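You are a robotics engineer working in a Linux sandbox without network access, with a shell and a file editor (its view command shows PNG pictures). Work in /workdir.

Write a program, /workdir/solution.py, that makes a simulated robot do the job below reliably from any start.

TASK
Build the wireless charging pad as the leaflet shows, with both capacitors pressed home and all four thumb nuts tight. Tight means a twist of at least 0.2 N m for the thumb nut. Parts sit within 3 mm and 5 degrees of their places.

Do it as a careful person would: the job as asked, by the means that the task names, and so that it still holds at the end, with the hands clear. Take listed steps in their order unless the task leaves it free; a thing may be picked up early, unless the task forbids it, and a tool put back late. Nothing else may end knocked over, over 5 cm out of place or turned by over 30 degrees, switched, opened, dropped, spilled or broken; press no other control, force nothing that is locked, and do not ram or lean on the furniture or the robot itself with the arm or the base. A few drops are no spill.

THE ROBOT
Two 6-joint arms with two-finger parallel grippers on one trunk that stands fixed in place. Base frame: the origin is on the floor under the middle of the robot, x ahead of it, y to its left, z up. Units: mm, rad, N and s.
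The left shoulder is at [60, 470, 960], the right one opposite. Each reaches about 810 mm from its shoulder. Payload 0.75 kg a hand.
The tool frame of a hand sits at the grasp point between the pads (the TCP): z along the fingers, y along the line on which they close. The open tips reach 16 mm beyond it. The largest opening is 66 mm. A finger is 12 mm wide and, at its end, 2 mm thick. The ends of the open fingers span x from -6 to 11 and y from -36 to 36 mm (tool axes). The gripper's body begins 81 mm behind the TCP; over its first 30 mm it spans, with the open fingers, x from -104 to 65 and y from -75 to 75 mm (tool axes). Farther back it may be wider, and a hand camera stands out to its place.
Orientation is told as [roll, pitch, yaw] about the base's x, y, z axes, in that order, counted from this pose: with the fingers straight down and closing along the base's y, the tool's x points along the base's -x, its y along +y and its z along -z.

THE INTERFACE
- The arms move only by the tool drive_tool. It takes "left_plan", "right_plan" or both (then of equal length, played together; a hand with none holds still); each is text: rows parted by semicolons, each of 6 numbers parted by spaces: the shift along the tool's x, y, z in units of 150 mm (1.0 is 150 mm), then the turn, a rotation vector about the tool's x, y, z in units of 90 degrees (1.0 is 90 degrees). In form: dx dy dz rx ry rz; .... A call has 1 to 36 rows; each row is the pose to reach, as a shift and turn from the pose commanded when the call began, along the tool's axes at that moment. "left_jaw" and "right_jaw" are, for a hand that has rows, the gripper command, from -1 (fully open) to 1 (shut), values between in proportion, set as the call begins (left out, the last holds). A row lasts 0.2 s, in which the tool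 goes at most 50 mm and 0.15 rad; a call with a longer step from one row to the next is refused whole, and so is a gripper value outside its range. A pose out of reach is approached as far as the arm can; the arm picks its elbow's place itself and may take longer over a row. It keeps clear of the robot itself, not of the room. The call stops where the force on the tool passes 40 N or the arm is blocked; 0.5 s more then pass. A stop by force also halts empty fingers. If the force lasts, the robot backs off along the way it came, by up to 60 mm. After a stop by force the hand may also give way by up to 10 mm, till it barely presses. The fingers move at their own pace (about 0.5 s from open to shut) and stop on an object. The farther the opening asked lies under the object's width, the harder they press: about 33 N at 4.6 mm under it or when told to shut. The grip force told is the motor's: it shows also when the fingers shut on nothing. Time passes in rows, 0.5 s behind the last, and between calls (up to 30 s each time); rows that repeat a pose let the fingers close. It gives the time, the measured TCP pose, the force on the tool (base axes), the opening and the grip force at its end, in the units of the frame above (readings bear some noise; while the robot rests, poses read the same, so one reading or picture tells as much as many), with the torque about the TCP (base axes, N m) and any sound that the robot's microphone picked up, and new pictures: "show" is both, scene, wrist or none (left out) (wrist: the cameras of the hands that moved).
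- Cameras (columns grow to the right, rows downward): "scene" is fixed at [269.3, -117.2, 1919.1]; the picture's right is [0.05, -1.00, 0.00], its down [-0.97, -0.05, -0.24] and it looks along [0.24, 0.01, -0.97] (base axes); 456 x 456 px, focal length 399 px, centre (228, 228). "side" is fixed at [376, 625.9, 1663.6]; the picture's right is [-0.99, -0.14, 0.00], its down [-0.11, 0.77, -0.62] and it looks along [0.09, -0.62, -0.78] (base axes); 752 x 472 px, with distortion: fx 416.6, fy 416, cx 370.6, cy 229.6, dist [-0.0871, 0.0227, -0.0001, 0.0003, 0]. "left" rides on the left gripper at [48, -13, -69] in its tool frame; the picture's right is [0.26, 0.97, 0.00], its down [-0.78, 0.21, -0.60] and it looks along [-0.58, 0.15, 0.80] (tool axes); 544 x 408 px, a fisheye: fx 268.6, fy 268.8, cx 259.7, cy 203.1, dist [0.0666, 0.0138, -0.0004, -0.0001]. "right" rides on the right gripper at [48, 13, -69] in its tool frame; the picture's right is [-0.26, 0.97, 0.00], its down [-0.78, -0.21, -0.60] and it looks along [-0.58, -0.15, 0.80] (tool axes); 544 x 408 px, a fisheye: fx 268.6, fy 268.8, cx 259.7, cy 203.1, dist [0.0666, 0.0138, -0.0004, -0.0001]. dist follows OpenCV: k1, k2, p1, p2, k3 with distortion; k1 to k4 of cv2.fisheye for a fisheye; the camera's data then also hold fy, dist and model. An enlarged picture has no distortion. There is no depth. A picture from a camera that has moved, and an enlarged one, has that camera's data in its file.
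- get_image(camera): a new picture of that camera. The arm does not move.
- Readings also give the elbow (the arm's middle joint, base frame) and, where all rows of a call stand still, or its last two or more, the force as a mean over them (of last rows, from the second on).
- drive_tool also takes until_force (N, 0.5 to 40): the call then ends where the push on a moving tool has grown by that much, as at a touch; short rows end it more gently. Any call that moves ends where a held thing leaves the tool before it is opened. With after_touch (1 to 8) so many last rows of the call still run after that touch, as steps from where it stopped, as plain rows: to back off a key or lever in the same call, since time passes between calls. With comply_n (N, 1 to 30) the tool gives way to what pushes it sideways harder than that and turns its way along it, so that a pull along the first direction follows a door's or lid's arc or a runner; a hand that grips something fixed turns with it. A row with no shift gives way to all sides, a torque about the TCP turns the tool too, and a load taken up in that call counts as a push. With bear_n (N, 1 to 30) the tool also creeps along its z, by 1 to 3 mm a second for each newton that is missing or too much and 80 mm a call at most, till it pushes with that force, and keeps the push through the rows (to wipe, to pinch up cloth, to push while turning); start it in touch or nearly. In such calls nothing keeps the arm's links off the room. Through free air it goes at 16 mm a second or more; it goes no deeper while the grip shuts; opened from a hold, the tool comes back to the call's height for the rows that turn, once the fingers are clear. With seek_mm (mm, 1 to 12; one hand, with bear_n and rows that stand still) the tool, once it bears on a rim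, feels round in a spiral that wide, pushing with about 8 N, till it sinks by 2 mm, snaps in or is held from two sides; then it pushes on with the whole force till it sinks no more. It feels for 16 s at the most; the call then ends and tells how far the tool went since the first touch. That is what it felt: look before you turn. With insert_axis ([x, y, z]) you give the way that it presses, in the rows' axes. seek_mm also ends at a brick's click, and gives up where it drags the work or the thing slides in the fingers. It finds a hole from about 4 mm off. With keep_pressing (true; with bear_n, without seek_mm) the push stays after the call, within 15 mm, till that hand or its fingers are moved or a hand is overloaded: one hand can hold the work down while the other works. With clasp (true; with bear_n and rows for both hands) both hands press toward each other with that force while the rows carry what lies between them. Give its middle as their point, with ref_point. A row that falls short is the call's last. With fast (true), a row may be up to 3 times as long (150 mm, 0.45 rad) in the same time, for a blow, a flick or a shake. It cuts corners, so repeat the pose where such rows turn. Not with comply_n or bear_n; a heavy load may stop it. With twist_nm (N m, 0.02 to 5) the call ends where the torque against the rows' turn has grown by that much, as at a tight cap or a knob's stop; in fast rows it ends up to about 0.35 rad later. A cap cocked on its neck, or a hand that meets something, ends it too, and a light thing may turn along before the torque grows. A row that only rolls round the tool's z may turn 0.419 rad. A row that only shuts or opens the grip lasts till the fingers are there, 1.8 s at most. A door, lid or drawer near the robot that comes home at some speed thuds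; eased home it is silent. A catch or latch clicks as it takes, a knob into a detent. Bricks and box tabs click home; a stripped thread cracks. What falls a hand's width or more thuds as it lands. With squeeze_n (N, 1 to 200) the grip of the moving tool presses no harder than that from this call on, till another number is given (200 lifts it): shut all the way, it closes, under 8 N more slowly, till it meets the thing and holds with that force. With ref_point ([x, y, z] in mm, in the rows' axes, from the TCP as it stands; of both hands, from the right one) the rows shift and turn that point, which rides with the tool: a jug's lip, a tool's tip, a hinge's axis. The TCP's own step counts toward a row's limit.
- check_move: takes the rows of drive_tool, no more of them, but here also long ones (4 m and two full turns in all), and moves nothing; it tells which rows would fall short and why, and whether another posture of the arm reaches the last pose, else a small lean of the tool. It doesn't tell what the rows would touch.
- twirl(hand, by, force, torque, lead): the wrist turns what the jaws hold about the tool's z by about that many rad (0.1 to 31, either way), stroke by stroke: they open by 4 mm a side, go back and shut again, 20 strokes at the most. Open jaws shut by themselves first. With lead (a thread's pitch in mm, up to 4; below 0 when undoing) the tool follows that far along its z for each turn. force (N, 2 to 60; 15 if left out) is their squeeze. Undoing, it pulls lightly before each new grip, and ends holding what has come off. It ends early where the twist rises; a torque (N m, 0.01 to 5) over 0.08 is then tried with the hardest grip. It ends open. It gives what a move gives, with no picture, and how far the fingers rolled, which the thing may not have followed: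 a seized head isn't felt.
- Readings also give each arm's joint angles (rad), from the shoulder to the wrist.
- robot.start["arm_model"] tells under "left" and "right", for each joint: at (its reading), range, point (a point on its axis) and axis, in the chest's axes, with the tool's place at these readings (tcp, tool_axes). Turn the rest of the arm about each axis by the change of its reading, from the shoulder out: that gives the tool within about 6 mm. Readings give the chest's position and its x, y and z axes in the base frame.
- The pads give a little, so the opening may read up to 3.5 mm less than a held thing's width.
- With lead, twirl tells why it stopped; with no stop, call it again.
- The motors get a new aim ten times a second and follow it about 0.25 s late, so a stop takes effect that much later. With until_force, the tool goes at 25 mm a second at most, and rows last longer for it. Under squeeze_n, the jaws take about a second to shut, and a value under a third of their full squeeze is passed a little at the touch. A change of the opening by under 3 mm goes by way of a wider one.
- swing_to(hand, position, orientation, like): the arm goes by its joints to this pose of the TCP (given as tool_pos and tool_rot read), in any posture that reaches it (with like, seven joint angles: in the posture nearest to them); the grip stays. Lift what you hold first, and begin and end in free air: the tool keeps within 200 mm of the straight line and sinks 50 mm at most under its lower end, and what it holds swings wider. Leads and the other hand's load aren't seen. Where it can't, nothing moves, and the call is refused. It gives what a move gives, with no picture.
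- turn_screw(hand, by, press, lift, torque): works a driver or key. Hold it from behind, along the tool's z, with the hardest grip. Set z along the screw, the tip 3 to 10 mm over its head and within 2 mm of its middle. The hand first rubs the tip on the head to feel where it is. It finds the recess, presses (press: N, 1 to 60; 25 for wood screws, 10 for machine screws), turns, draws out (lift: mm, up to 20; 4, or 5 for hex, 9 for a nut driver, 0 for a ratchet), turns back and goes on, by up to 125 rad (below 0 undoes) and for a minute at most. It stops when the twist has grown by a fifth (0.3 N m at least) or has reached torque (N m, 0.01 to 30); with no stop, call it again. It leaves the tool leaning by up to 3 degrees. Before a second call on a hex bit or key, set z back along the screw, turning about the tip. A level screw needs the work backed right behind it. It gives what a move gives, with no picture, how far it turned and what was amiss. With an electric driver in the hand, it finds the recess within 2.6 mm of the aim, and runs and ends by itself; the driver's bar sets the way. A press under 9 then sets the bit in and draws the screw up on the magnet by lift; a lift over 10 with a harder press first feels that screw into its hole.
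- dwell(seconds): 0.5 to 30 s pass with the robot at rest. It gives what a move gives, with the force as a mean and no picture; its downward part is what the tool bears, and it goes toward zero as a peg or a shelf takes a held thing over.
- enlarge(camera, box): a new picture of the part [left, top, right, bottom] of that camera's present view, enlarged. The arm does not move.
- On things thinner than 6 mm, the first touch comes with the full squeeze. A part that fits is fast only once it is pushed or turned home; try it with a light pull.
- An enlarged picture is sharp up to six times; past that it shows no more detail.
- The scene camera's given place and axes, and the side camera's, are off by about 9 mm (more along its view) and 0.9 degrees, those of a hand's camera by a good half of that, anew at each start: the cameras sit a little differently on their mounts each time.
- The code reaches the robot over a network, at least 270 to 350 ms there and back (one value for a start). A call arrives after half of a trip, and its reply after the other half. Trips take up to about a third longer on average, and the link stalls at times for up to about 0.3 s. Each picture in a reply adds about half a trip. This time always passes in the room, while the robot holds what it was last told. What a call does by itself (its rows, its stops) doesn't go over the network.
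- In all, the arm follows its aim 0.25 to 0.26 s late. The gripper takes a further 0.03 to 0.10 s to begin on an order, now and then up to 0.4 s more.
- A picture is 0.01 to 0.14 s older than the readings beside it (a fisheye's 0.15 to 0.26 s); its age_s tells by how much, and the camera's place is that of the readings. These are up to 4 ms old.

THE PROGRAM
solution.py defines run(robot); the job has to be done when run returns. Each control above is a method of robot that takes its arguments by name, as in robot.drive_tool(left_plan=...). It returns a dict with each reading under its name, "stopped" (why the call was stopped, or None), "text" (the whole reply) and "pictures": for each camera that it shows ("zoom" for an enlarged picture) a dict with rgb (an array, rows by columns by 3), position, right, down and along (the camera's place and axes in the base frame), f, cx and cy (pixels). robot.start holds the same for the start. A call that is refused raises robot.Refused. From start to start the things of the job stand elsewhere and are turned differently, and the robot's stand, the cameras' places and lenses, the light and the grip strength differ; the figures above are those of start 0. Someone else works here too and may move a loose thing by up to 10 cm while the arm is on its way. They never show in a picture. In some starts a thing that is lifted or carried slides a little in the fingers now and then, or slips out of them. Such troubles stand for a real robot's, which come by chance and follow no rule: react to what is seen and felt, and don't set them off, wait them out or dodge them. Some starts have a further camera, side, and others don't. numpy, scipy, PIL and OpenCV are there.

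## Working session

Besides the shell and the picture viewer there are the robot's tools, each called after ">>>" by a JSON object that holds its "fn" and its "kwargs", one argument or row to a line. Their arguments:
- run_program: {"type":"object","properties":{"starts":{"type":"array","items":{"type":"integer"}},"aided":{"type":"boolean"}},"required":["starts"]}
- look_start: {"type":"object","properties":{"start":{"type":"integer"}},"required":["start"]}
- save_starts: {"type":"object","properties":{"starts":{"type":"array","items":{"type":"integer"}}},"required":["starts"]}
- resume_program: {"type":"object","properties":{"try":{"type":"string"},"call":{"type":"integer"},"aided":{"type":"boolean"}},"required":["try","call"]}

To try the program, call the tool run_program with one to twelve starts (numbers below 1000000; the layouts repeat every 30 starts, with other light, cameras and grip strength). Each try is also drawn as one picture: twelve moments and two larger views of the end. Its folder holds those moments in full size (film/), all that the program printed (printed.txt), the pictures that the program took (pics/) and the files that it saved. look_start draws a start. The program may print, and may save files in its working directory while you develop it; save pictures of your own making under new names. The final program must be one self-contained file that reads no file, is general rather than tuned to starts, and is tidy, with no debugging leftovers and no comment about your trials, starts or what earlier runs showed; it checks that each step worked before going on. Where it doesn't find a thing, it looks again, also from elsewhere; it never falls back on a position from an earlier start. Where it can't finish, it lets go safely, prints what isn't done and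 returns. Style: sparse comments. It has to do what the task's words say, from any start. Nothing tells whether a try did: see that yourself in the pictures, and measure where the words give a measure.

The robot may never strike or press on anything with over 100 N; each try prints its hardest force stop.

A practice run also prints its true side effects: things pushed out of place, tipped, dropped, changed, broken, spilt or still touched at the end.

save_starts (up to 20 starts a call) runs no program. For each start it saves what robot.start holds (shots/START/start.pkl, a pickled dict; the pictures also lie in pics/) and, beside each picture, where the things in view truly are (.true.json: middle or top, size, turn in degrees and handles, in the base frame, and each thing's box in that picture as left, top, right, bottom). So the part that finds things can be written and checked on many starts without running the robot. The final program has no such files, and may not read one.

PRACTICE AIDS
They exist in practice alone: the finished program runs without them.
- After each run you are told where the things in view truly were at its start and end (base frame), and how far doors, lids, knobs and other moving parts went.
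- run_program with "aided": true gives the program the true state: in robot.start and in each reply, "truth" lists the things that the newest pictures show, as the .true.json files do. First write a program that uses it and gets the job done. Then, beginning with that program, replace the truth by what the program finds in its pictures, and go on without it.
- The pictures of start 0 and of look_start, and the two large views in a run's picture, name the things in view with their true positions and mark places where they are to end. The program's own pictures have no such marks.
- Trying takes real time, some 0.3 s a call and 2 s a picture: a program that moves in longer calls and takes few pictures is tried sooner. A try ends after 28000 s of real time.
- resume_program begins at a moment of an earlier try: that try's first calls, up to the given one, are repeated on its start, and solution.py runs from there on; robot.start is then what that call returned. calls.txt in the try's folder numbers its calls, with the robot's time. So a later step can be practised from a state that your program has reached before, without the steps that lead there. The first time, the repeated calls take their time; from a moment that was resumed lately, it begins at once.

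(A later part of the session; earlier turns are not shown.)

```bash
cd /workdir; cat src/50_plan.py src/55_bench.py src/60_job.py
```

```text
# ---------------------------------------------------------------- planning grasps

NEVER = 1000.
REGRASP = 3.5
# The jaws' gap on each side of a part, the margin kept round them, and what it costs to work so tightly.
TIGHTNESS = [(9., 4, 0.), (5., 2, .4), (2.5, 1, 1.3)]


def skin(x, y, z, spacing):
    """Points on the surface of a box."""
    points = grid(span(*x, spacing), span(*y, spacing), span(*z, spacing))
    return points[(np.isin(points[:, 0], x) | np.isin(points[:, 1], y) | (np.isin(points[:, 2], z) & (z[0] < z[1])))]


def finger_points(levels, spacing):
    """Points round one finger at some levels along it; y counts from its pad."""
    z = (-75, -55, -45, -25, 16)
    bounds = [np.interp(levels, z, v) for v in ((-22, -28, -28, -16, -1.5), (28, 36, 36, 17, 9), (4, 4, 4, 2, 0), (30, 31, 31, 20, 2))]
    return np.vstack([skin((x0, x1), (y0, y1), (h, h), spacing) for h, x0, x1, y0, y1 in zip(levels, *bounds)])


TIP = finger_points([16, 13.5, 11, 8, 4, 0, -4, -8], 3.5)
KNUCKLE = finger_points(span(-75, -13, 7), 7.)
PALM = np.vstack([skin((-37, 32), (-77, 77), (-110, -73), 12.), skin((26, 65), (-26, 26), (-95, -67), 12.),
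                  skin((-116, -66), (-28, 28), (-135, -88), 12.)])


def both_sides(points, opening):
    return np.vstack([(points + (0, opening / 2, 0)) * (1, side, 1) for side in (-1, 1)])


def hand_points(opening):
    return np.vstack([both_sides(np.vstack([TIP, KNUCKLE]), opening), PALM])


def strain(arm, tools):
    """How awkward it is for the arm to work in each pose."""
    q = arm.joints_for(tools)
    lean, cant = np.arccos(np.clip(-tools[..., 2, 2], -1, 1)), np.abs(tools[..., 2, 1])
    cost = 3 * np.maximum(1.9 - 2 * q[..., 2], 0) ** 2 + (lean / .7) ** 2 + (cant / .2) ** 2 + .05 * q[..., 5] ** 2 + .3 * q[..., 3] ** 2
    can = ((q[..., 2] > .45) & (q[..., 2] < 2.6) & (np.abs(q[..., 3]) < 1.6) & (q[..., 4] > .35) & (q[..., 4] < 2.05)
           & (np.abs(q[..., 5]) < 2.8) & (lean < .9) & (cant < .5))
    return np.where(can, cost, NEVER)


def crowding(relief, tools, widths):
    """For the hand in each pose, round a thing of that width: the cost of the room it has, and the gap its jaws may have."""
    cost, gaps = np.full(len(tools), NEVER), np.zeros(len(tools))
    clear = relief.clearance(tools, PALM, 8) > 4
    for width in np.unique(widths):
        for gap_, margin, price in TIGHTNESS:
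            opening = min(width + 2 * gap_, 66)
            some = np.flatnonzero(clear & (widths == width) & (cost == NEVER) & (20 * np.abs(tools[:, 2, 1]) < gap_ - 1))
            sweep = np.vstack([both_sides(TIP[TIP[:, 1] < 1], w) for w in span(width, opening, 8)[:-1]] + [both_sides(TIP, opening)])
            some = some[relief.clearance(tools[some], sweep, margin) > .6]
            some = some[relief.clearance(tools[some], both_sides(KNUCKLE, opening), 4) > 2]
            cost[some], gaps[some] = price, gap_
    return cost, gaps


class Ways:
    """For each of some places of a part, each arm and each grasp: the best way to hold it there, and its cost."""

    def __init__(self, arms, relief, kind, places, grasps=None, widths=None):
        grasps, widths = (kind.grasps, kind.widths) if grasps is None else (grasps, widths)
        self.arms, self.grasps, self.widths = arms, grasps, widths
        self.places = np.array(places).reshape(-1, 1, 4, 4) @ kind.turns
        shape = (len(places), len(arms), len(grasps))
        self.cost, self.turn, self.gap = np.full(shape, NEVER), np.zeros(shape, int), np.zeros(shape)
        where = np.argwhere(np.einsum('ptk,gk->ptg', self.places[:, :, 2, :3], grasps[:, :3, 2]) < -.6)
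        tools = self.places[where[:, 0], where[:, 1]] @ grasps[where[:, 2]]
        strains = np.array([strain(arm, tools) for arm in arms]).reshape(len(arms), -1)
        some = strains.min(0) < NEVER
        where, strains = where[some], strains[:, some]
        room, gaps = crowding(relief, tools[some], widths[where[:, 2]])
        for k, total in enumerate(np.minimum(strains + room, NEVER)):
            order = np.argsort(-total)
            at = where[order, 0], k, where[order, 2]
            self.cost[at], self.turn[at], self.gap[at] = total[order], where[order, 1], gaps[order]

    def hold(self, place, arm, grasp):
        at = place, arm, grasp
        T = self.places[place, self.turn[at]]
        return Hold(self.arms[arm], T, T @ self.grasps[grasp], self.widths[grasp], self.gap[at])

    def best(self, arm, grasp):
        return self.hold(self.cost[:, arm, grasp].argmin(), arm, grasp)


class Hold:
    """A part's pose with the tool's pose on it."""

    def __init__(self, arm, part, tool, width, gap_):
        self.arm, self.part, self.tool, self.width = arm, part, tool, width
        self.opening = min(width + 2 * gap_, 66.)


def parking_places(relief, fixed, kind, costs, count):
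    """Level, free places to set a part down on, with what each costs. Each function in costs picks so many spots."""
    points = level_grid(relief.origin + (300, 720), (240, 520), 0., 6.).reshape(-1, 3)
    points[:, 2] = relief.under(points)
    room = relief.room(points)
    some = (room > 13) & (np.abs(fixed.under(points) - points[:, 2]) < .1) & (fixed.under(points - (22, 0, 0)) > BENCH - 1)
    points, tight = points[some], np.clip(1.5 - room[some] / 26, 0, 1)
    places, prices = [], []
    for cost in costs:
        price = cost(points) + tight
        for _ in range(count):
            spot = points[price.argmin()]
            if price.min() >= NEVER:
                break
            price[np.linalg.norm(points - spot, axis=1) < 30] = NEVER
            for up in kind.rests[:3] if kind in (BAR, CAPACITOR) else kind.rests[:1]:
                yaws = [0] if kind.round else np.arange(0, 180 if kind is BAR or (up[2] and kind is not COIL) else 360, 15) * DEG
                places += [flat(*spot, yaw) @ kind.lying(up) for yaw in yaws]
                prices += [1. * (kind is CAPACITOR and up[1] == 0)] * len(yaws)
    places, body = np.array(places).reshape(-1, 4, 4), kind.shape.points[::3]
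    points = body @ places[:, :3, :3].transpose(0, 2, 1) + places[:, None, :3, 3]
    foot = points[..., 2].min(1, initial=NEVER)[:, None]
    free = ((relief.under(points, 6) < foot + .5) & (relief.under(points) > foot - .5)).all(1)
    return places[free], np.array(prices)[free]


def stretch(arm, points, easy=520.):
    return (np.maximum(np.linalg.norm(points[:, :2] - SHOULDER[arm.side][:2], axis=1) - easy, 0) / 110) ** 2


def plan_routes(kind, picks, seats, stops, prices):
    """The cost of bringing each part to each seat, by way of up to three stops, and the first carry of each route."""
    grasp_cost = np.tile(kind.costs, len(seats.arms))
    goal = seats.cost.reshape(len(seats.cost), -1).T
    onward, first_stop = goal, np.full(goal.shape, -1)
    if stops is not None and len(prices):
        there = stops.cost.reshape(len(prices), -1)
        for _ in range(3):
            from_stop = (there[:, :, None] + (grasp_cost[:, None] + onward)).min(1) + REGRASP + prices[:, None]
            via = there[:, :, None] + from_stop[:, None]
            onward, first_stop = np.minimum(goal, via.min(0)), np.where(via.min(0) < goal, via.argmin(0), -1)
    totals = np.array([(pick.cost.min(0).ravel() + grasp_cost)[:, None] + onward for pick in picks])

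    def carry(part, seat):
        way = totals[part, :, seat].argmin()
        stop, by = first_stop[way, seat], np.unravel_index(way, seats.cost.shape[1:])
        return picks[part].best(*by), (seats.hold(seat, *by) if stop < 0 else stops.hold(stop, *by)), stop < 0

    return np.minimum(totals.min(1), NEVER), carry


# ---------------------------------------------------------------- what is where

class Bench:
    def __init__(self):
        self.base, self.lost, self.fixtures, self.parts = None, False, {}, []

    def move_base(self, T):
        self.base = T
        for part in self.parts:
            if part.seat is not None:
                part.pose = T @ part.seat

    def loose(self, kind=None):
        return [part for part in self.parts if part.seat is None and kind in (None, part.kind)]

    def free_seats(self, kind):
        taken = [part.seat for part in self.parts if part.kind is kind and part.seat is not None]
        return [seat for seat in kind.seats if all(gap(seat, other) > 1 for other in taken)]

    def shapes(self, *without):
        """All that is known, as (shape, pose), but for the given parts or shapes."""
        known = [(shape, T) for shape, T in [*self.fixtures.items(), (BASE, self.base)] if shape not in without and T is not None]
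        return known + [(part.kind.shape, part.pose) for part in self.parts if part not in without]

    def relief(self, *without):
        return Relief(self.fixtures[TABLE][:3, 3]).plus(self.shapes(*without))

    def surfaces(self):
        """The relief of what parts may be set down on."""
        return self.relief(BACKDROP, *[part for part in self.parts if part.seat is None or part.kind is not COVER])

    def lane_to(self, goal):
        """The shapes that the base's plate sweeps on its way to the goal."""
        plate = Shape([block('plate', (-90, 138), (-90, 90), (0, 1))], 100.)
        return [(plate, nudged(self.base, t * difference(goal, self.base))) for t in np.linspace(0, 1, 12)]

    def work_place(self):
        """Where both arms best reach the base: at the front of the lane between the trays."""
        table = self.fixtures[TABLE]
        yaw = np.round(wrap(yaw_of(self.base) - yaw_of(table)) / (PI / 2)) * PI / 2
        corners = apply(flat(0, 0, 0, yaw), PLATE_CORNERS)
        rims = [apply(inv(table) @ self.fixtures[tray], tray.corners)[:, 1] for tray in TRAYS]
        low, high = rims[1].max() - corners[:, 1].min() + 9, rims[0].min() - corners[:, 1].max() - 9
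        origin = apply(inv(table), (WORK_X, 0, BENCH))
        x = max(origin[0], FRONT_EDGE - corners[:, 0].min() - OVERHANG)
        return table @ flat(x, min(max(origin[1], low), high), PLATE, yaw)

    def next_carry(self, arms, kind):
        """The next part to take, how to hold it where it is and where it goes, and the seat if it goes to one."""
        parts, seats, relief = self.loose(kind), self.free_seats(kind), self.relief()
        picks = [self.ways_to_take(arms, part) for part in parts]
        goals = Ways(arms, relief, kind, [self.base @ seat for seat in seats])
        costs, carry = plan_routes(kind, picks, goals, None, None)
        if costs[linear_sum_assignment(costs)].max() > 2 * REGRASP:
            spots = [lambda p: sum(stretch(arm, p) for arm in arms)]
            if kind in (BAR, CAPACITOR):
                spots += [lambda p, arm=arm: stretch(arm, p, 380.) + np.abs(p[:, 1] - self.base[1, 3]) / 300 for arm in arms]
            places, prices = parking_places(relief, self.surfaces(), kind, spots, 4)
            costs, carry = plan_routes(kind, picks, goals, Ways(arms, relief, kind, places), prices)
        part, seat = min(zip(*linear_sum_assignment(costs)), key=lambda pair: costs[pair])
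        log('routes', kind.name, costs[linear_sum_assignment(costs)])
        if costs[part, seat] >= NEVER:
            return parts[part], None, None, None
        take, leave, seated = carry(part, seat)
        return parts[part], take, leave, seats[seat] if seated else None

    def ways_to_take(self, arms, part):
        """The jaws may also close on a light part askew, and turn it as they do."""
        skews = np.array([0, -8, 8, -16, 16] if part.kind in (BAR, CAPACITOR) else [0])
        ways = Ways(arms, self.relief(part), part.kind, [nudged(part.pose, np.r_[0, 0, 0, 0, 0, a * DEG]) for a in skews])
        ways.cost += np.where((ways.gap < 4) & (skews[:, None, None] != 0), NEVER, np.abs(skews[:, None, None]) * .22)
        for tool in part.misses:
            tools = ways.places[0, ways.turn] @ part.kind.grasps
            ways.cost += 1.5 * (np.abs(tools[..., :3, :3] - tool[:3, :3]).max((-1, -2)) < .2)
        return ways

    def carry_aside(self, arms, part, keep_free=()):
        """How to take a part and set it down on a free spot nearby."""
        pick, relief = self.ways_to_take(arms, part), self.relief().plus(keep_free)
        spots = [lambda p, arm=arm: stretch(arm, p) + np.linalg.norm(p - part.pose[:3, 3], axis=1) / 250 for arm in arms]
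        places, prices = parking_places(relief, self.surfaces(), part.kind, spots, 3)
        stops = Ways(arms, relief, part.kind, places)
        upset = 1 - np.abs(places[:, 2, 2])
        total = pick.cost.min(0) + part.kind.costs + stops.cost + (prices + 3 * upset)[:, None, None]
        if total.min(initial=NEVER) >= NEVER:
            return None, None
        stop, *by = np.unravel_index(total.argmin(), total.shape)
        return pick.best(*by), stops.hold(stop, *by)

    def best_stroke(self, arms, nut):
        """The arm, and the tool's poses on the base, that turn a nut farthest at a go with the least strain."""
        relief, step, best = self.relief(nut), 7.5 * DEG, (-NEVER, None, None)
        spins = nut.seat @ np.array([flat(0, 0, 0, -k * step) for k in range(48)])
        for lean in steps_to(42, 3) * DEG:
            grasp, width, _ = pinches(ALONG_Y, NUT.widths[0], (4.5 - 3 * abs(lean),), [lean], [(0, 0, 2)])[0]
            tools = self.base @ spins @ grasp
            room = crowding(relief, tools, np.full(48, width + 4))[0]
            for arm in arms:
                costs = np.tile(strain(arm, tools) + room, 2)
                for first, count in itertools.product(range(48), range(6, 26)):
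                    merit = 4 * np.log(count) - costs[first:first + count].max() - 3 * abs(lean)
                    if merit > best[0]:
                        best = merit, arm, np.roll(spins @ grasp, -first, 0)[:count]
        if best[0] < -NEVER / 2:
            raise Trouble('a thumb nut is out of reach')
        return best[1:]

    def in_the_way(self, lane, margin):
        relief = Relief(self.fixtures[TABLE][:3, 3]).plus(lane)
        return [part for part in self.loose() if relief.under(apply(part.pose, part.kind.shape.points), margin).max() > BENCH]


# ---------------------------------------------------------------- moving about and looking

HEADROOM, TALLEST = 18., 50.
SURVEY = [(-190, 30), (-160, 230), (-30, 230), (120, 250), (140, 440), (-10, 440), (-160, 440)]
ROUND_THE_BASE = [(0, .45, 0, 260), (-.9, 0, 0, 220), (-.5, .3, -.25, 230), (0, 0, 0, 190), (.7, .3, .25, 230), (1.3, 0, 0, 260)]


def outward(arm):
    return np.sign(SHOULDER[arm.side][1])


def bearing(arm, point):
    x, y = point[:2] - SHOULDER[arm.side][:2]
    return np.arctan2(y, x)


def looking_at(arm, point, distance, turn=0., lean=0., cant=0., high=.33):
    """A pose from which the hand's camera sees the point, so high over the picture's middle."""
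    heading = bearing(arm, point)
    for extra in np.arange(0, .7, .05):
        T = pose(R=rot_exp(rot_z(heading) @ (0, -extra, 0))) @ tool_at((0, 0, 0), heading + turn, lean, cant)
        T = shifted(T, point - apply(T @ arm.mount, unit(np.array([0, -high, 1])) * distance))
        if arm.joints_for(T)[2] > .6:
            break
    return within_reach(arm.side, T)


def view_from(arm):
    view = View(arm.picture, arm.tool @ arm.mount, [(fingers(arm.width), arm.tool)], arm.gain)
    view.arm, view.joints = arm, arm.q
    return view


def corrected(view):
    """The view as the arm's latest calibration has it."""
    arm, view = view.arm, copy.copy(view)
    tool = arm.root @ fk(arm.side, view.joints + arm.offset)
    view.camera, view.others, view.gain = tool @ arm.mount, [(view.others[0][0], tool)], np.float32(arm.gain)
    return view


def level_base(T):
    return flat(*T[:2, 3], BENCH + PLATE, yaw_of(T))


def roughly(view, shape, T, steps):
    """Of the pose nudged by each of some steps, the one that suits the view best."""
    outline, poses = Outline(view, shape, T, 120, True), [nudged(T, step) for step in steps]
    return poses[outline.scores(poses, 3.).argmax()] if len(outline) > 8 else T


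def level_steps(shift, step, turn):
    return np.insert(grid(steps_to(shift, step), steps_to(shift, step), steps_to(turn, 4) * DEG), [2, 2, 2], 0, 1)


class Scout:
    """Takes the hands over the bench, and finds out what is on it."""

    def __init__(self, robot):
        self.robot, self.bench = robot, Bench()
        self.arms = [Arm(robot, side) for side in SHOULDER]

    def fly(self, arm, goal, grip=None, **options):
        """Goes up, over everything and down."""
        side, cloud = arm.side, hand_points(66.)
        if grip:
            cloud = np.vstack([cloud, apply(grip.held, grip.part.kind.shape.points[::3])])
        poses = np.array([arm.tool] + way(side, arm.tool, goal, 34.))
        room = (cloud @ poses[:, 2, :3].T + poses[:, 2, 3]).min(0) - BENCH - TALLEST
        if self.bench.fixtures:
            room = np.minimum(room, self.bench.relief(grip and grip.part).clearance(poses, cloud, 12))
        rows = np.arange(len(poses))
        heights = (poses[:, 2, 3] + np.maximum(HEADROOM - room, 0) - 12 * np.abs(rows[:, None] - rows)).max(1)
        over = [within_reach(side, raised(T, z - T[2, 3])) for T, z in zip(poses, heights)]
        arm.follow(way(side, arm.tool, over[0], 30.) + over[1:] + way(side, over[-1], goal, 20.), **options)

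    def park(self, arm):
        if not arm.parked:
            self.fly(arm, tool_at((300, 450 * outward(arm), 1000)))
            arm.parked = True

    def visit(self, arm, goal, grip=None, **options):
        """Goes to the goal and takes a picture."""
        for other in self.arms:
            if other is not arm:
                self.park(other)
        self.fly(arm, goal, grip, look=True, **options)
        return view_from(arm)

    def look_from(self, arm, T):
        if self.bench.fixtures:
            T = within_reach(arm.side, raised(T, max(25 - self.bench.relief().clearance([T], hand_points(66.), 15)[0], 0)))
        return self.visit(arm, T, jaw=66.)

    def survey(self, arm, centre, scatter=0.):
        views = []
        for x, y in SURVEY + np.random.normal(0, scatter, (len(SURVEY), 2)):
            point = np.array([centre[0] + x, centre[1] + y * outward(arm), BENCH + PLATE])
            views.append(self.look_from(arm, looking_at(arm, point, 310, -bearing(arm, point) - .25 * outward(arm), high=.5)))
        return views

    def sight_base(self, arm):
        """Finds the fingers and the bare base from high up."""
        for x, y in [(490, 0), (520, 60), (520, -60), (440, 0)]:
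            self.look_from(arm, looking_at(arm, np.array([x, y, BENCH]), 370, .5 * outward(arm)))
            arm.fingers = find_fingers(arm, [arm.picture, self.robot.start['pictures'][arm.side]])
            arm.mount = inv(arm.fingers.pose) @ arm.told_mount
            view = view_from(arm)
            fit = find_base(view, (x, y), 200, np.arange(0, 360, 4) * DEG)
            log('first sight', arm.side, 'fingers', arm.fingers.support, fit and fit.support)
            if fit:
                return view, fit
        raise Trouble('the base was not found')

    def get_bearings(self):
        """Learns the arms' errors from the base and the trays, and finds all the parts."""
        bench, sightings, views, base = self.bench, [], [], None
        for count, arm in enumerate(self.arms, 1):
            view, fit = self.sight_base(arm)
            sightings.append((arm, view, BASE, fit))
            base = calibrate(self.arms[:count], sightings, {BASE: level_base(fit.pose) if base is None else base})[BASE]
            for turn, lean, cant, distance in ROUND_THE_BASE:
                view = self.look_from(arm, looking_at(arm, apply(base, (10, 0, 0)), distance, turn * outward(arm), lean, cant * outward(arm)))
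                fit = find_base(view, base[:2, 3], 40, yaw_of(base) + steps_to(6, 3) * DEG)
                log('sight', fit and fit.support, fit and difference(fit.pose, base) * K)
                if fit:
                    sightings.append((arm, view, BASE, fit))
                    base = calibrate(self.arms[:count], sightings, {BASE: base})[BASE]
            own = [corrected(view).among([(BASE, base)]) for seer, view, _, _ in sightings if seer is arm]
            if len(own) < 6:
                raise Trouble('the base did not stay where it was')
            arm.gain = white_balance(own, base)
            views += self.survey(arm, apply(base, (24, 0, 0)))
        views = [corrected(view).among([(BASE, base)]) for view in views]
        fixtures = find_fixtures(views, base[:2, 3])
        for view in views:
            tray = min(TRAYS, key=lambda tray: norm(apply(fixtures[tray], tray.balls[0, :3]) - view.eye))
            fit = Fit([view.among([(TABLE, fixtures[TABLE])])], tray, fixtures[tray], belief(20, 20, 20, .1, .1, .1), 6.)
            if fit.support > .4 and fit.count > 120:
                sightings.append((view.arm, view, tray, fit))
        fixtures.update(calibrate(self.arms, sightings, {BASE: base, **{tray: fixtures[tray] for tray in TRAYS}}))
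        bench.base, bench.fixtures = fixtures.pop(BASE), {**fixtures, BACKDROP: fixtures[TABLE]}
        views = [corrected(view) for view in views]
        for kind in (COIL, COVER, CAPACITOR, NUT, SPACER, BAR):
            self.detect(views, kind, fixtures[TABLE][:2, 3], (260, 600))

    def detect(self, views, kind, centre, half):
        """Adds the missing parts of a kind that the views show in an area."""
        bench = self.bench
        missing = len(kind.seats) - sum(part.kind is kind for part in bench.parts)
        keep_out = Relief(bench.fixtures[TABLE][:3, 3]).plus([(BACKDROP, bench.fixtures[BACKDROP])])
        views = [view.among(bench.shapes()) for view in views]
        fits = find_parts(views, kind, missing, centre, half, bench.relief(BACKDROP, *bench.loose()), keep_out) if missing else []
        log('found', kind.name, *['%.2f/%.2f %s' % (fit.support, fit.merit, where(fit.pose)) for fit in fits])
        [snap('found', fit, kind, fit.pose, []) for fit in fits]  # dev
        bench.parts += [Part(kind, fit.pose, fit.flat) for fit in fits]
        return bool(fits)

    def search(self, kind):
        table = self.bench.fixtures[TABLE][:2, 3]
        self.detect([view for arm in self.arms for view in self.survey(arm, table, 25.)], kind, table, (260, 600))

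    def look_round(self, point):
        arm = min(self.arms, key=lambda arm: norm(point - SHOULDER[arm.side]))
        return [self.look_from(arm, looking_at(arm, point, 260, turn, high=.4)) for turn in (-.8, 0, .8)]

    def find_again(self, part):
        """Looks round the place at which a part was last known."""
        self.bench.parts.remove(part)
        point = np.r_[part.pose[:2, 3], BENCH + PLATE]
        self.detect(self.look_round(point), part.kind, point, 140)

    def refit(self, part, views):
        """Brings a loose part's pose up to date from close by. False if it isn't there."""
        kind = part.kind
        views = [view.among(self.bench.shapes(part)) for view in views]
        prior = belief(5, 5, .3, .004, .004, .3) if part.flat else belief(3, 3, 2, .08, .08, .1)
        rough = roughly(views[0], kind.shape, part.pose, level_steps(9, 1.5, 0 if kind.round and part.pose[2, 2] > .9 else 12))
        fit = max((Fit(views, kind.shape, T, prior, 5., doubtful=True) for T in (part.pose, rough)), key=lambda fit: fit.support)
        log('refit', kind.name, '%.2f' % fit.support, fit.count, part.flat, difference(kind.nearest(fit.pose, part.pose), part.pose) * K)
        snap('refit', fit, kind, part.pose, views, flat=part.flat)
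        if fit.support > .48:
            part.pose = tidy(kind, fit.pose)
        return fit.support > .48

    def fit_base(self, view):
        """The base as the view shows it."""
        bench, prior = self.bench, belief(2, 2, 1, .005, .005, .02)
        view = view.among(item for item in bench.shapes(BASE) if item[0] is not COVER.shape)
        fit = Fit([view], BASE, bench.base, prior, 6.)
        if fit.support < .55 and fit.count > 60:
            other = Fit([view], BASE, roughly(view, BASE, bench.base, level_steps(15, 1.5, 8)), prior, 6.)
            fit = other if other.support > fit.support + .1 else fit
        log('base %.2f' % fit.support, fit.count, difference(fit.pose, bench.base) * K)
        snap('base', fit, None, bench.base, [view])
        if fit.count <= 60:
            return bench.base
        if fit.support < .35:
            bench.lost = True
            raise Trouble('the base is not where it was')
        bench.move_base(level_base(fit.pose))
        return fit.pose

    def find_base_again(self):
        bench = self.bench
        arm = min(self.arms, key=lambda arm: norm(bench.base[:3, 3] - SHOULDER[arm.side]))
        view = self.look_from(arm, looking_at(arm, apply(bench.base, (24, 0, 0)), 350, np.random.uniform(-.8, .8)))
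        view = view.among(bench.fixtures.items())
        starts = [roughly(view, BASE, nudged(bench.base, turn), level_steps(110, 4, 0)) for turn in level_steps(0, 1, 36)]
        fit = max((Fit([view], BASE, T, belief(20, 20, 3, .02, .02, .2)) for T in starts), key=lambda fit: fit.support)
        log('base again %.2f' % fit.support, fit.count, difference(fit.pose, bench.base) * K)
        if fit.support < .3:
            raise Trouble('the base was not found')
        bench.move_base(level_base(fit.pose))
        bench.lost = False
```

```bash
cd /workdir; cat src/70_work.py src/dev.py
```

```text
# ---------------------------------------------------------------- the job

LOOK_HEIGHT, HOVER = 45., 4.


class Grip:
    """A part in a hand: its pose in the tool's frame, and the hold in which it was taken."""

    def __init__(self, part, hold, held):
        self.arm, self.part, self.hold, self.held = hold.arm, part, hold, held

    def tool_for(self, T):
        return T @ inv(self.held)

    def lost(self):
        return self.arm.width < self.hold.width - 6


def sits(kind, T, place, height):
    """Whether a part in that pose is in its place, and no higher than so much."""
    miss = difference(T, kind.nearest(place, T))
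    return norm(miss[:2]) < 2 and miss[2] < height + 1.8 and norm(miss[3:]) < (.1 if kind.round else .055)


class Job(Scout):
    def __init__(self, robot):
        super().__init__(robot)
        self.grip = None

    def reach_for(self, arm, tool, opening):
        for _ in range(3):
            arm.home_in(raised(tool, 22), 22, jaw=opening)
            if gap(arm.tool, tool) < 1.3:
                break
        arm.sink(arm.tool[2, 3] - tool[2, 3])
        if arm.tool[2, 3] - tool[2, 3] > 1.3:
            arm.sink(min(arm.tool[2, 3] - tool[2, 3], 3))
        log('reached', difference(arm.tool, tool) * K)
        if not alike(arm.tool, tool, 5., .06):
            raise Trouble('the fingers met something')

    def close_on(self, arm, width, squeeze=200):
        arm.set_jaws(0., squeeze_n=squeeze)
        log('shut', arm.width, 'of', width, arm.reply[arm.side + '_grip_force'])
        if not -3.2 < arm.width - width < 1.5:
            raise Trouble('the jaws did not close on what was meant')

    def let_go(self, arm, opening):
        arm.relax()
        arm.load, self.grip = 0., None
        arm.set_jaws(opening)
        arm.rise(55, look=True)
        return view_from(arm)

    def side_view(self, arm, point):
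        return self.look_from(arm, looking_at(arm, point, 170, np.random.choice([-.8, .8])))

    def approach(self, part, hold):
        """Looks at a part from over its grasp. False if the grasp has to be planned anew."""
        arm, before = hold.arm, part.pose
        views = [] if part.flat else [self.side_view(arm, before[:3, 3])]
        if not self.refit(part, [self.visit(arm, within_reach(arm.side, raised(hold.tool, LOOK_HEIGHT)), jaw=66.)] + views):
            self.find_again(part)
            return False
        after = part.kind.nearest(part.pose, before)
        hold.part, hold.tool = (after @ inv(before) @ T for T in (hold.part, hold.tool))
        return alike(after, before, 3., .1)

    def take(self, part, hold):
        arm = hold.arm
        part.misses.append(hold.tool)
        self.reach_for(arm, hold.tool, hold.opening)
        held = inv(arm.tool) @ hold.part
        held[1, 3] = (inv(hold.tool) @ hold.part)[1, 3]
        self.close_on(arm, hold.width)
        part.misses.pop()
        self.grip, arm.load = Grip(part, hold, held), part.kind.weight
        arm.rise(LOOK_HEIGHT, look=True)
        self.fit_held()

    def fit_held(self):
        """Sees how the part sits in the hand."""
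        grip = self.grip
        arm, part, kind = grip.arm, grip.part, grip.part.kind
        tool, view = arm.tool, view_from(arm).among(self.bench.shapes(part))
        part.pose = guess = tool @ grip.held
        if grip.lost():
            raise Trouble('a %s slipped out of the hand' % kind.name)
        axes, spin = np.kron(np.eye(2), tool[:3, :3]), np.r_[0, 0, 0, guess[:3, 2]] * .06 * (kind.round or kind is COIL)
        prior = np.linalg.inv(axes @ np.diag([1.2, .3, 1.2, .008, .05, .008]) ** 2 @ axes.T + np.outer(spin, spin))
        fit = Fit([view], kind.shape, guess, prior, 4., doubtful=True)
        if fit.support < .7:
            slips = [difference(tool @ shifted(about(PINCH - 4 * UP, rot_y(a * DEG)), (x, 0, z)) @ grip.held, guess)
                     for x, z, a in grid(steps_to(7.5, 1.5), steps_to(7.5, 1.5), steps_to(24, 3))]
            other = Fit([view], kind.shape, roughly(view, kind.shape, guess, slips), prior, 5., doubtful=True)
            fit = other if other.support > fit.support + .12 else fit
        log('held %.2f' % fit.support, fit.count, difference(inv(tool) @ fit.pose, grip.held) * K, 'w %.1f' % arm.width)
        snap('held', fit, kind, guess, [view], tool=tool)
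        if fit.support > .35:
            part.pose, grip.held = fit.pose, inv(tool) @ fit.pose

    def hold_at(self, places, prices=0.):
        """The best way to bring the held part to one of some places, or None."""
        grip = self.grip
        ways = Ways([grip.arm], self.bench.relief(grip.part), grip.part.kind, places, inv(grip.held)[None], np.array([grip.hold.width]))
        costs = ways.cost[:, 0, 0] + prices
        return ways.hold(costs.argmin(), 0, 0) if costs.min(initial=NEVER) < NEVER else None

    def set_down(self, hold):
        grip = self.grip
        arm, part = grip.arm, grip.part
        self.visit(arm, raised(grip.tool_for(hold.part), 28), grip)
        self.fit_held()
        goal = grip.tool_for(hold.part)
        arm.home_in(raised(goal, 6), 6)
        arm.sink(arm.tool[2, 3] - goal[2, 3] + 2)
        log('down', difference(arm.tool, goal) * K)
        part.pose, part.misses = shifted(hold.part, (arm.tool - goal)[:3, 3] * (1, 1, 0)), []
        part.flat = part.flat or not alike(hold.part, grip.hold.part, 3., .1)
        if not self.refit(part, [self.let_go(arm, hold.opening)]):
            self.find_again(part)

    def set_aside(self):
        """Sets the held part down wherever there is room, or else where it was."""
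        arm, part = self.grip.arm, self.grip.part
        spots = [lambda p, easy=easy: stretch(arm, p, easy) + np.linalg.norm(p - part.pose[:3, 3], axis=1) / 250 for easy in (400., 520.)]
        self.set_down(self.hold_at(*parking_places(self.bench.relief(part), self.bench.surfaces(), part.kind, spots, 5)) or self.grip.hold)

    def sight_seat(self, seat):
        """From the newest picture: the tool's pose for the held part in its seat."""
        self.fit_held()
        return self.grip.tool_for(self.fit_base(view_from(self.grip.arm)) @ seat)

    def line_up(self, seat):
        """Brings the held part just over its seat."""
        arm, kind = self.grip.arm, self.grip.part.kind
        goal = self.sight_seat(seat)
        for attempt in range(4):
            arm.home_in(raised(goal, kind.entry + HOVER), min(kind.entry, 12) + HOVER, look=True)
            goal = self.sight_seat(seat)
            miss = difference(arm.tool, goal)
            log('lined up', miss * K)
            if norm(miss[:2]) + abs(miss[5]) * kind.shape.radius * (not kind.round) < kind.slack + .1 * attempt and norm(miss[3:5]) < .03:
                break
        return goal

    def lower(self, goal):
        """Lowers the held part step by step. False if it lands on something."""
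        arm, kind = self.grip.arm, self.grip.part.kind
        aimed = height = arm.tool[2, 3] - goal[2, 3]
        step, give = height - kind.entry + 4.5, 2.5
        while True:
            arm.sink(step)
            aimed, height = aimed - step, arm.tool[2, 3] - goal[2, 3]
            log('lower', aimed, difference(arm.tool, goal) * K, np.array(arm.reply[arm.side + '_wrist_force']))
            if height - aimed > give or aimed < kind.stop - 1 and height < kind.stop + .8:
                return height < kind.stop + 2
            step, give = min(max(aimed - kind.stop + 1.5, 2.), 5. if height > kind.entry - 18 else 12.), 5.

    def press_home(self, goal):
        """Pushes a capacitor harder and harder till it clicks."""
        arm = self.grip.arm
        for _ in range(8):
            if 'snap' in str(arm.reply.get('heard')):
                return True
            arm.push_harder(-2.5 * UP)
            log('press', difference(arm.tool, goal) * K, np.array(arm.reply[arm.side + '_wrist_force']))
        return False

    def seat(self, hold, seat):
        """Puts the held part in its seat and looks whether it is."""
        grip, bench = self.grip, self.bench
        arm, part, kind = grip.arm, grip.part, grip.part.kind
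        turned = seat @ kind.nearest(np.eye(4), inv(bench.base @ seat) @ hold.part)
        self.visit(arm, raised(grip.tool_for(bench.base @ turned), kind.entry + HOVER + 22), grip)
        for _ in range(8):
            goal = self.line_up(turned)
            if self.lower(goal):
                arm.drive([arm.aim], look=True)
                goal = self.sight_seat(turned)
                log('in', difference(part.pose, goal @ grip.held) * K)
                if sits(kind, part.pose, goal @ grip.held, kind.stop):
                    break
            arm.rise(goal[2, 3] + kind.entry + HOVER + 22 - arm.tool[2, 3], look=True)
        else:
            return self.set_aside()
        if kind is CAPACITOR:
            self.press_home(goal)
        part.pose, part.flat = arm.tool @ grip.held, False
        self.inspect(part, seat, [self.let_go(arm, hold.opening), self.side_view(arm, part.pose[:3, 3])])

    def inspect(self, part, seat, views):
        """Counts the part as in its seat if the views show it there."""
        bench, kind = self.bench, part.kind
        for view in views:
            view.camera = bench.base @ inv(self.fit_base(view)) @ view.camera
        place, views = bench.base @ seat, [view.among(bench.shapes(part)) for view in views]
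        guess = raised(kind.nearest(place, part.pose), kind.stop * (kind is NUT))
        fit = Fit(views, kind.shape, guess, belief(2, 2, 3, .06, .06, .06), 6., doubtful=True)
        log('inspect', kind.name, '%.2f' % fit.support, fit.count, difference(fit.pose, kind.nearest(place, fit.pose)) * K)
        snap('inspect', fit, kind, guess, views)
        if fit.support > .4 and sits(kind, fit.pose, place, kind.stop * (kind is NUT)):
            part.seat, part.pose = seat, place
        else:
            self.find_again(part)

    def carry(self, part, take, leave, seat=None):
        log('carry', part.kind.name, show(take), '->', show(leave), 'seat' if seat is not None else 'stop')
        if not self.approach(part, take):
            return
        self.take(part, take)
        if not alike(self.grip.tool_for(leave.part), leave.tool, 3., .07):
            leave = self.hold_at([leave.part])
        if leave is None:
            self.set_aside()
        elif seat is None:
            self.set_down(leave)
        else:
            self.seat(leave, seat)

    def make_room(self, part):
        """Moves the nearest neighbour of a part that can't be taken."""
        bench = self.bench
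        if not self.refit(part, self.look_round(part.pose[:3, 3])):
            return self.find_again(part)
        if bench.next_carry(self.arms, part.kind)[1] is None:
            for other in sorted(bench.loose(), key=lambda other: gap(other.pose, part.pose))[1:4]:
                take, leave = bench.carry_aside(self.arms, other, [(Shape([rod('unknown', 0, 0, (120, 0), (120, 30))], 100.), flat(*part.pose[:2, 3], BENCH))])
                if take:
                    return self.carry(other, take, leave)

    def recover(self):
        """After a mishap: empties the hand and lifts it."""
        for arm in self.arms:
            grip = self.grip if self.grip and self.grip.arm is arm else None
            holding = grip and not grip.lost()
            if grip and not holding:
                self.grip, arm.load = None, 0.
            if not arm.parked:
                if not holding:
                    arm.set_jaws(min(arm.width + 10, 66.))
                arm.rise(70 if arm.tool[2, 3] < BENCH + 170 else 0)
            if not arm.synced:
                arm.sync()
            if holding:
                self.set_aside()
            elif grip:
                grip.part.pose = arm.tool @ grip.held
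                self.find_again(grip.part)
        if self.bench.lost:
            self.find_base_again()

    def persist(self, done, step, tries, what):
        """Repeats a step until its work is done."""
        shaken = False
        for _ in range(tries):
            try:
                if shaken:
                    self.recover()
                    shaken = False
                if done():
                    return
                if overdue(self): break  # dev
                checkpoint(self)
                step()
            except (Trouble, self.robot.Refused) as trouble:
                log('TROUBLE', trouble)
                shaken = True
        if shaken or not done():
            raise Trouble(what)

    def clear_lane(self, goal):
        bench = self.bench
        lane = bench.lane_to(goal)
        for part in bench.in_the_way(lane, 6):
            take, leave = bench.carry_aside(self.arms, part, lane)
            if take:
                return self.carry(part, take, leave)
        self.make_room(part)

    def slide_base(self, goal):
        """Slides the base over the bench by its post, or by the cover's handle once that is fast."""
        bench = self.bench
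        cover = next((part for part in bench.parts if part.kind is COVER and part.seat is not None), None)
        grasps, width = (cover.seat @ COVER.grasps[COVER.widths < 20], 16.) if cover else (POST_GRASPS, 20.)
        room, _ = crowding(bench.relief(), bench.base @ grasps, np.full(len(grasps), width + 10))
        costs = np.array([room + strain(arm, bench.base @ grasps) + strain(arm, goal @ grasps) for arm in self.arms])
        which, best = np.unravel_index(costs.argmin(), costs.shape)
        arm, grasp = self.arms[which], grasps[best]
        log('slide', arm.side, costs.min(), difference(goal, bench.base) * K)
        if costs.min() >= NEVER:
            raise Trouble('the base is out of reach')
        base = self.fit_base(self.visit(arm, raised(bench.base @ grasp, LOOK_HEIGHT), jaw=66.))
        self.reach_for(arm, base @ grasp, width + 16)
        held, shift = inv(arm.tool) @ base, difference(goal, bench.base)
        self.close_on(arm, width)
        count, lead = int(norm(shift[:3]) / 30) + 2, np.zeros(6)
        for k in [*range(1, count + 1), count]:
            place = nudged(base, shift * k / count) @ inv(held)
            arm.move(nudged(place, lead), 8., push=6 * unit(shift[:3]))
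            lead = np.clip(lead + difference(place, arm.tool) * (.8, .8, 0, 0, 0, .5), -25, 25)
            log('sliding', difference(arm.tool, place) * K, lead * K)
            bench.move_base(level_base(arm.tool @ held))
        self.fit_base(self.let_go(arm, width + 16))

    def mount_next(self, kind):
        bench = self.bench
        if not bench.loose(kind):
            return self.search(kind)
        part, take, leave, seat = bench.next_carry(self.arms, kind)
        if take is None:
            self.make_room(part)
        else:
            self.carry(part, take, leave, seat)

    def turn_nut(self, arm, poses):
        """Turns the nut in the jaws; gives the twist that it then bears."""
        arm.follow(poses, -1.5 * UP)
        twist = np.dot(arm.reply[arm.side + '_moment'], arm.tool[:3, 2])
        log('turned', difference(arm.tool, poses[-1]) * K, 'lag', (ik(arm.side, arm.aim) - arm.q) * 1000, 'M', np.array(arm.reply[arm.side + '_moment']) * 100, 'twist %.2f' % twist, 'w %.1f' % arm.width)
        return -twist

    def tighten(self, nut):
        bench, width = self.bench, NUT.widths[0]
        arm, stroke = bench.best_stroke(self.arms, nut)
        log('tighten', arm.side, len(stroke), 'lean %.0f' % (np.arccos(-stroke[0][2, 2]) / DEG))
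        stroke = list(self.fit_base(self.visit(arm, raised(bench.base @ stroke[0], LOOK_HEIGHT), jaw=66.)) @ stroke)
        self.reach_for(arm, stroke[0], width + 16)
        for _ in range(int(9 * 48 / len(stroke))):
            self.close_on(arm, width, 10)
            twist = self.turn_nut(arm, stroke[1:])
            arm.set_jaws(width + 16)
            arm.follow(stroke[-2::-1])
            log('back', difference(arm.tool, stroke[0]) * K)
            if twist > .13:
                break
        self.close_on(arm, width)
        turn = difference(stroke[1], stroke[0])
        for k in range(1, 4 * len(stroke) - 4):
            if self.turn_nut(arm, [nudged(stroke[k // 4], difference(stroke[k // 4 + 1], stroke[k // 4]) * (k % 4) / 4)]) > .4 or k > 20:
                break
        nut.tight = True
        self.inspect(nut, nut.seat, [self.let_go(arm, width + 16), self.side_view(arm, nut.pose[:3, 3])])

    def build(self):
        bench = self.bench
        if not bench.fixtures:  # dev
            self.persist(lambda: all(arm.synced for arm in self.arms), lambda: [arm.sync() for arm in self.arms], 3, 'the arms do not move')
        self.persist(lambda: bench.fixtures, self.get_bearings, 4, 'the base and the trays were not found')
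        goal = bench.work_place()
        if not any(part.seat is not None for part in bench.parts):  # dev
            self.persist(lambda: not bench.in_the_way(bench.lane_to(goal), 6), lambda: self.clear_lane(goal), 20, 'there is no room for the base')
            self.persist(lambda: alike(bench.base, goal, 9., .08), lambda: self.slide_base(goal), 5, 'the base could not be drawn within reach')
        for kind in stages(self):
            self.persist(lambda: not bench.free_seats(kind), lambda: self.mount_next(kind), 10 + 6 * len(kind.seats), 'not every %s is in place' % kind.name)
        for nut in [part for part in bench.parts if part.kind is NUT and part.seat is not None]:
            self.persist(lambda: nut.tight, lambda: self.tighten(nut), 3, 'not every thumb nut is tight')


def run(robot):
    job = resume(robot) or Job(Spy(robot))
    watch(job)
    try:
        job.build()
    except Trouble as trouble:
        print('Not done: %s.' % trouble)
    checkpoint(job)
    for arm in job.arms:
        job.park(arm)
    log('END')
import pickle, time, sys, os
np.set_printoptions(precision=2, suppress=True, linewidth=200)


class Spy:
    """Development wrapper: logs each call with its reply, pictures apart."""
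    def __init__(self, robot):
        self.tag = None; self.r = robot; self.start = robot.start; self.Refused = robot.Refused; self.n = 0
        self.f = open('log.pkl', 'wb'); self.keep('start', {}, robot.start); self.t0 = time.time(); self.tag = None
    def keep(self, name, kw, r):
        r = dict(r); P = {}
        for k, p in (r.get('pictures') or {}).items():
            P[k] = dict(p); P[k]['rgb'] = cv2.imencode('.jpg', p['rgb'][:, :, ::-1], [1, 97, cv2.IMWRITE_JPEG_SAMPLING_FACTOR, cv2.IMWRITE_JPEG_SAMPLING_FACTOR_444])[1]
        r['pictures'] = P
        pickle.dump(dict(n=self.n, name=name, kw=kw, r=r, tag=getattr(self, 'tag', None)), self.f); self.f.flush()
    def __getattr__(self, name):
        def call(**kw):
            r = getattr(self.r, name)(**kw); self.n += 1; self.keep(name, kw, r)
            if r.get('heard'): log('HEARD', r['heard'])
            return r
        return call


def load_log(path):
    out = []
    with open(path, 'rb') as f:
        while True:
            try: e = pickle.load(f)
            except Exception: return out
            out.append(e)


def pic_of(e, k):
    p = dict(e['r']['pictures'][k]); p['rgb'] = cv2.imdecode(p['rgb'], 1)[:, :, ::-1].copy(); return p


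K = np.array([1, 1, 1, 57.3, 57.3, 57.3]); JOB = None; OUT = None; RESUME = None; LAST = None; STAGES = None; CAP = 1e9
def watch(job):
    global JOB, OUT
    JOB = job; OUT = open('out.txt', 'w', buffering=1); os.makedirs('snaps', exist_ok=True)
def fmt(v):
    if isinstance(v, np.ndarray): return '[' + ' '.join('%.1f' % x for x in v.ravel()) + ']'
    return '%.2f' % v if isinstance(v, float) else str(v)
def log(*a):
    if JOB: print('%d t%.0f' % (JOB.robot.n, max(x.reply['time'] for x in JOB.arms)), *map(fmt, a), file=OUT)
def where(T): return '(%.0f,%.0f,%.0f t%.0f)' % (*T[:3, 3], tilt_of(T) / DEG)
def show(h):
    return '%s%s w%.0f l%.0f q%.2f g%.0f' % (h.arm.side[0], where(h.part), h.width, np.arccos(-h.tool[2, 2]) / DEG, h.arm.joints_for(h.tool)[2], (h.opening - h.width) / 2)
def pack(v):
    d = dict(v.__dict__); d.pop('arm', None); d['rgb'] = cv2.imencode('.jpg', v.rgb, [1, 98, cv2.IMWRITE_JPEG_SAMPLING_FACTOR, cv2.IMWRITE_JPEG_SAMPLING_FACTOR_444])[1]
    names = {id(getattr(x, 'shape', x)): k for k, x in NAMED().items()}
    d['others'] = [(names.get(id(s), ('fingers', abs(s.solids[0][1][1, 0, 1]) * 2)), T) for s, T in v.others]; return d
def snap(name, fit, kind, guess, views, **extra):
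    if not JOB: return
    if views:
        with open('snaps/ctx.pkl', 'ab') as f: pickle.dump(dict(name=name, n=JOB.robot.n, kind=kind and kind.name, guess=guess, pose=fit.pose, support=fit.support, views=[pack(v) for v in views], **extra), f)
    if not fit.outlines: return
    o = fit.outlines[0]; v = o.view; im = np.uint8(255 * (np.clip(v.rgb * v.gain, 0, 255) / 255.) ** .8)[:, :, ::-1]
    im = cv2.resize(im, None, fx=2, fy=2, interpolation=cv2.INTER_CUBIC); px = v.project(apply(fit.pose, o.points)); e, _ = o.errors(fit.pose)
    for p, m, x in zip(px, o.merit, e):
        cv2.circle(im, tuple(np.round(((p + .5) * 2 - .5) * 8).astype(int)), 6, (0, 255, 0) if m > 0 and abs(x) < .8 else (0, 200, 255) if m > 0 else (255, 0, 255), -1, cv2.LINE_AA, 3)
    if name != 'base':
        c = (px.min(0) + px.max(0)); h = max(int((px.max(0) - px.min(0)).max()) + 30, 90); im = cv2.getRectSubPix(im, (2 * h, 2 * h), tuple(map(float, c)))
    JOB.snaps = getattr(JOB, 'snaps', 0) + 1
    cv2.imwrite('snaps/%04d_%s_%d.jpg' % (JOB.robot.n, name, JOB.snaps), im, [1, 88])
class Pk(pickle.Pickler):
    def persistent_id(s, o):
        if isinstance(o, Spy): return 'robot'
        if isinstance(o, (Shape, Kind)):
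            for k, v in NAMED().items():
                if v is o: return k
class Uk(pickle.Unpickler):
    def persistent_load(s, k): return s.robot if k == 'robot' else NAMED()[k]
def NAMED():
    return {'BASE': BASE, 'T0': TRAYS[0], 'T1': TRAYS[1], 'TABLE': TABLE, 'FLOOR': FLOOR, 'BACKDROP': BACKDROP, **{k.name: k for k in LEAFLET_ORDER}}
def state_of(job):
    arms = [{k: v for k, v in a.__dict__.items() if k not in ('robot', 'reply', 'picture', 'fingers')} for a in job.arms]
    return dict(arms=arms, base=job.bench.base, fixtures=job.bench.fixtures, parts=[p.__dict__ for p in job.bench.parts], n=job.robot.n,
                extra={k: v for k, v in job.__dict__.items() if k not in ('robot', 'arms', 'bench', 'grip')})
def checkpoint(job):
    with open('snaps/state%04d.pkl' % job.robot.n, 'wb') as f: Pk(f).dump(state_of(job))
    log('CHECKPOINT')
def restore(job, path):
    u = Uk(open(path, 'rb')); u.robot = job.robot; s = u.load()
    for a, d in zip(job.arms, s['arms']): a.__dict__.update(d)
    job.bench.base, job.bench.fixtures = s['base'], s['fixtures']; job.bench.parts = []; job.__dict__.update(s['extra'])
    for d in s['parts']: p = Part(None, None); p.__dict__.update(d); job.bench.parts.append(p)
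    job.robot.n = s['n']; return job
def resume(robot):
    if RESUME and robot.start['time'] > 0: return restore(Job(Spy(robot)), RESUME)
def stages(job):
    if not STAGES: return LEAFLET_ORDER
    return STAGES[int(abs(job.robot.start['left_tool_pos'][0]) * 10 + .5) % len(STAGES)]
def overdue(job): return max(x.reply['time'] for x in job.arms) > CAP
```

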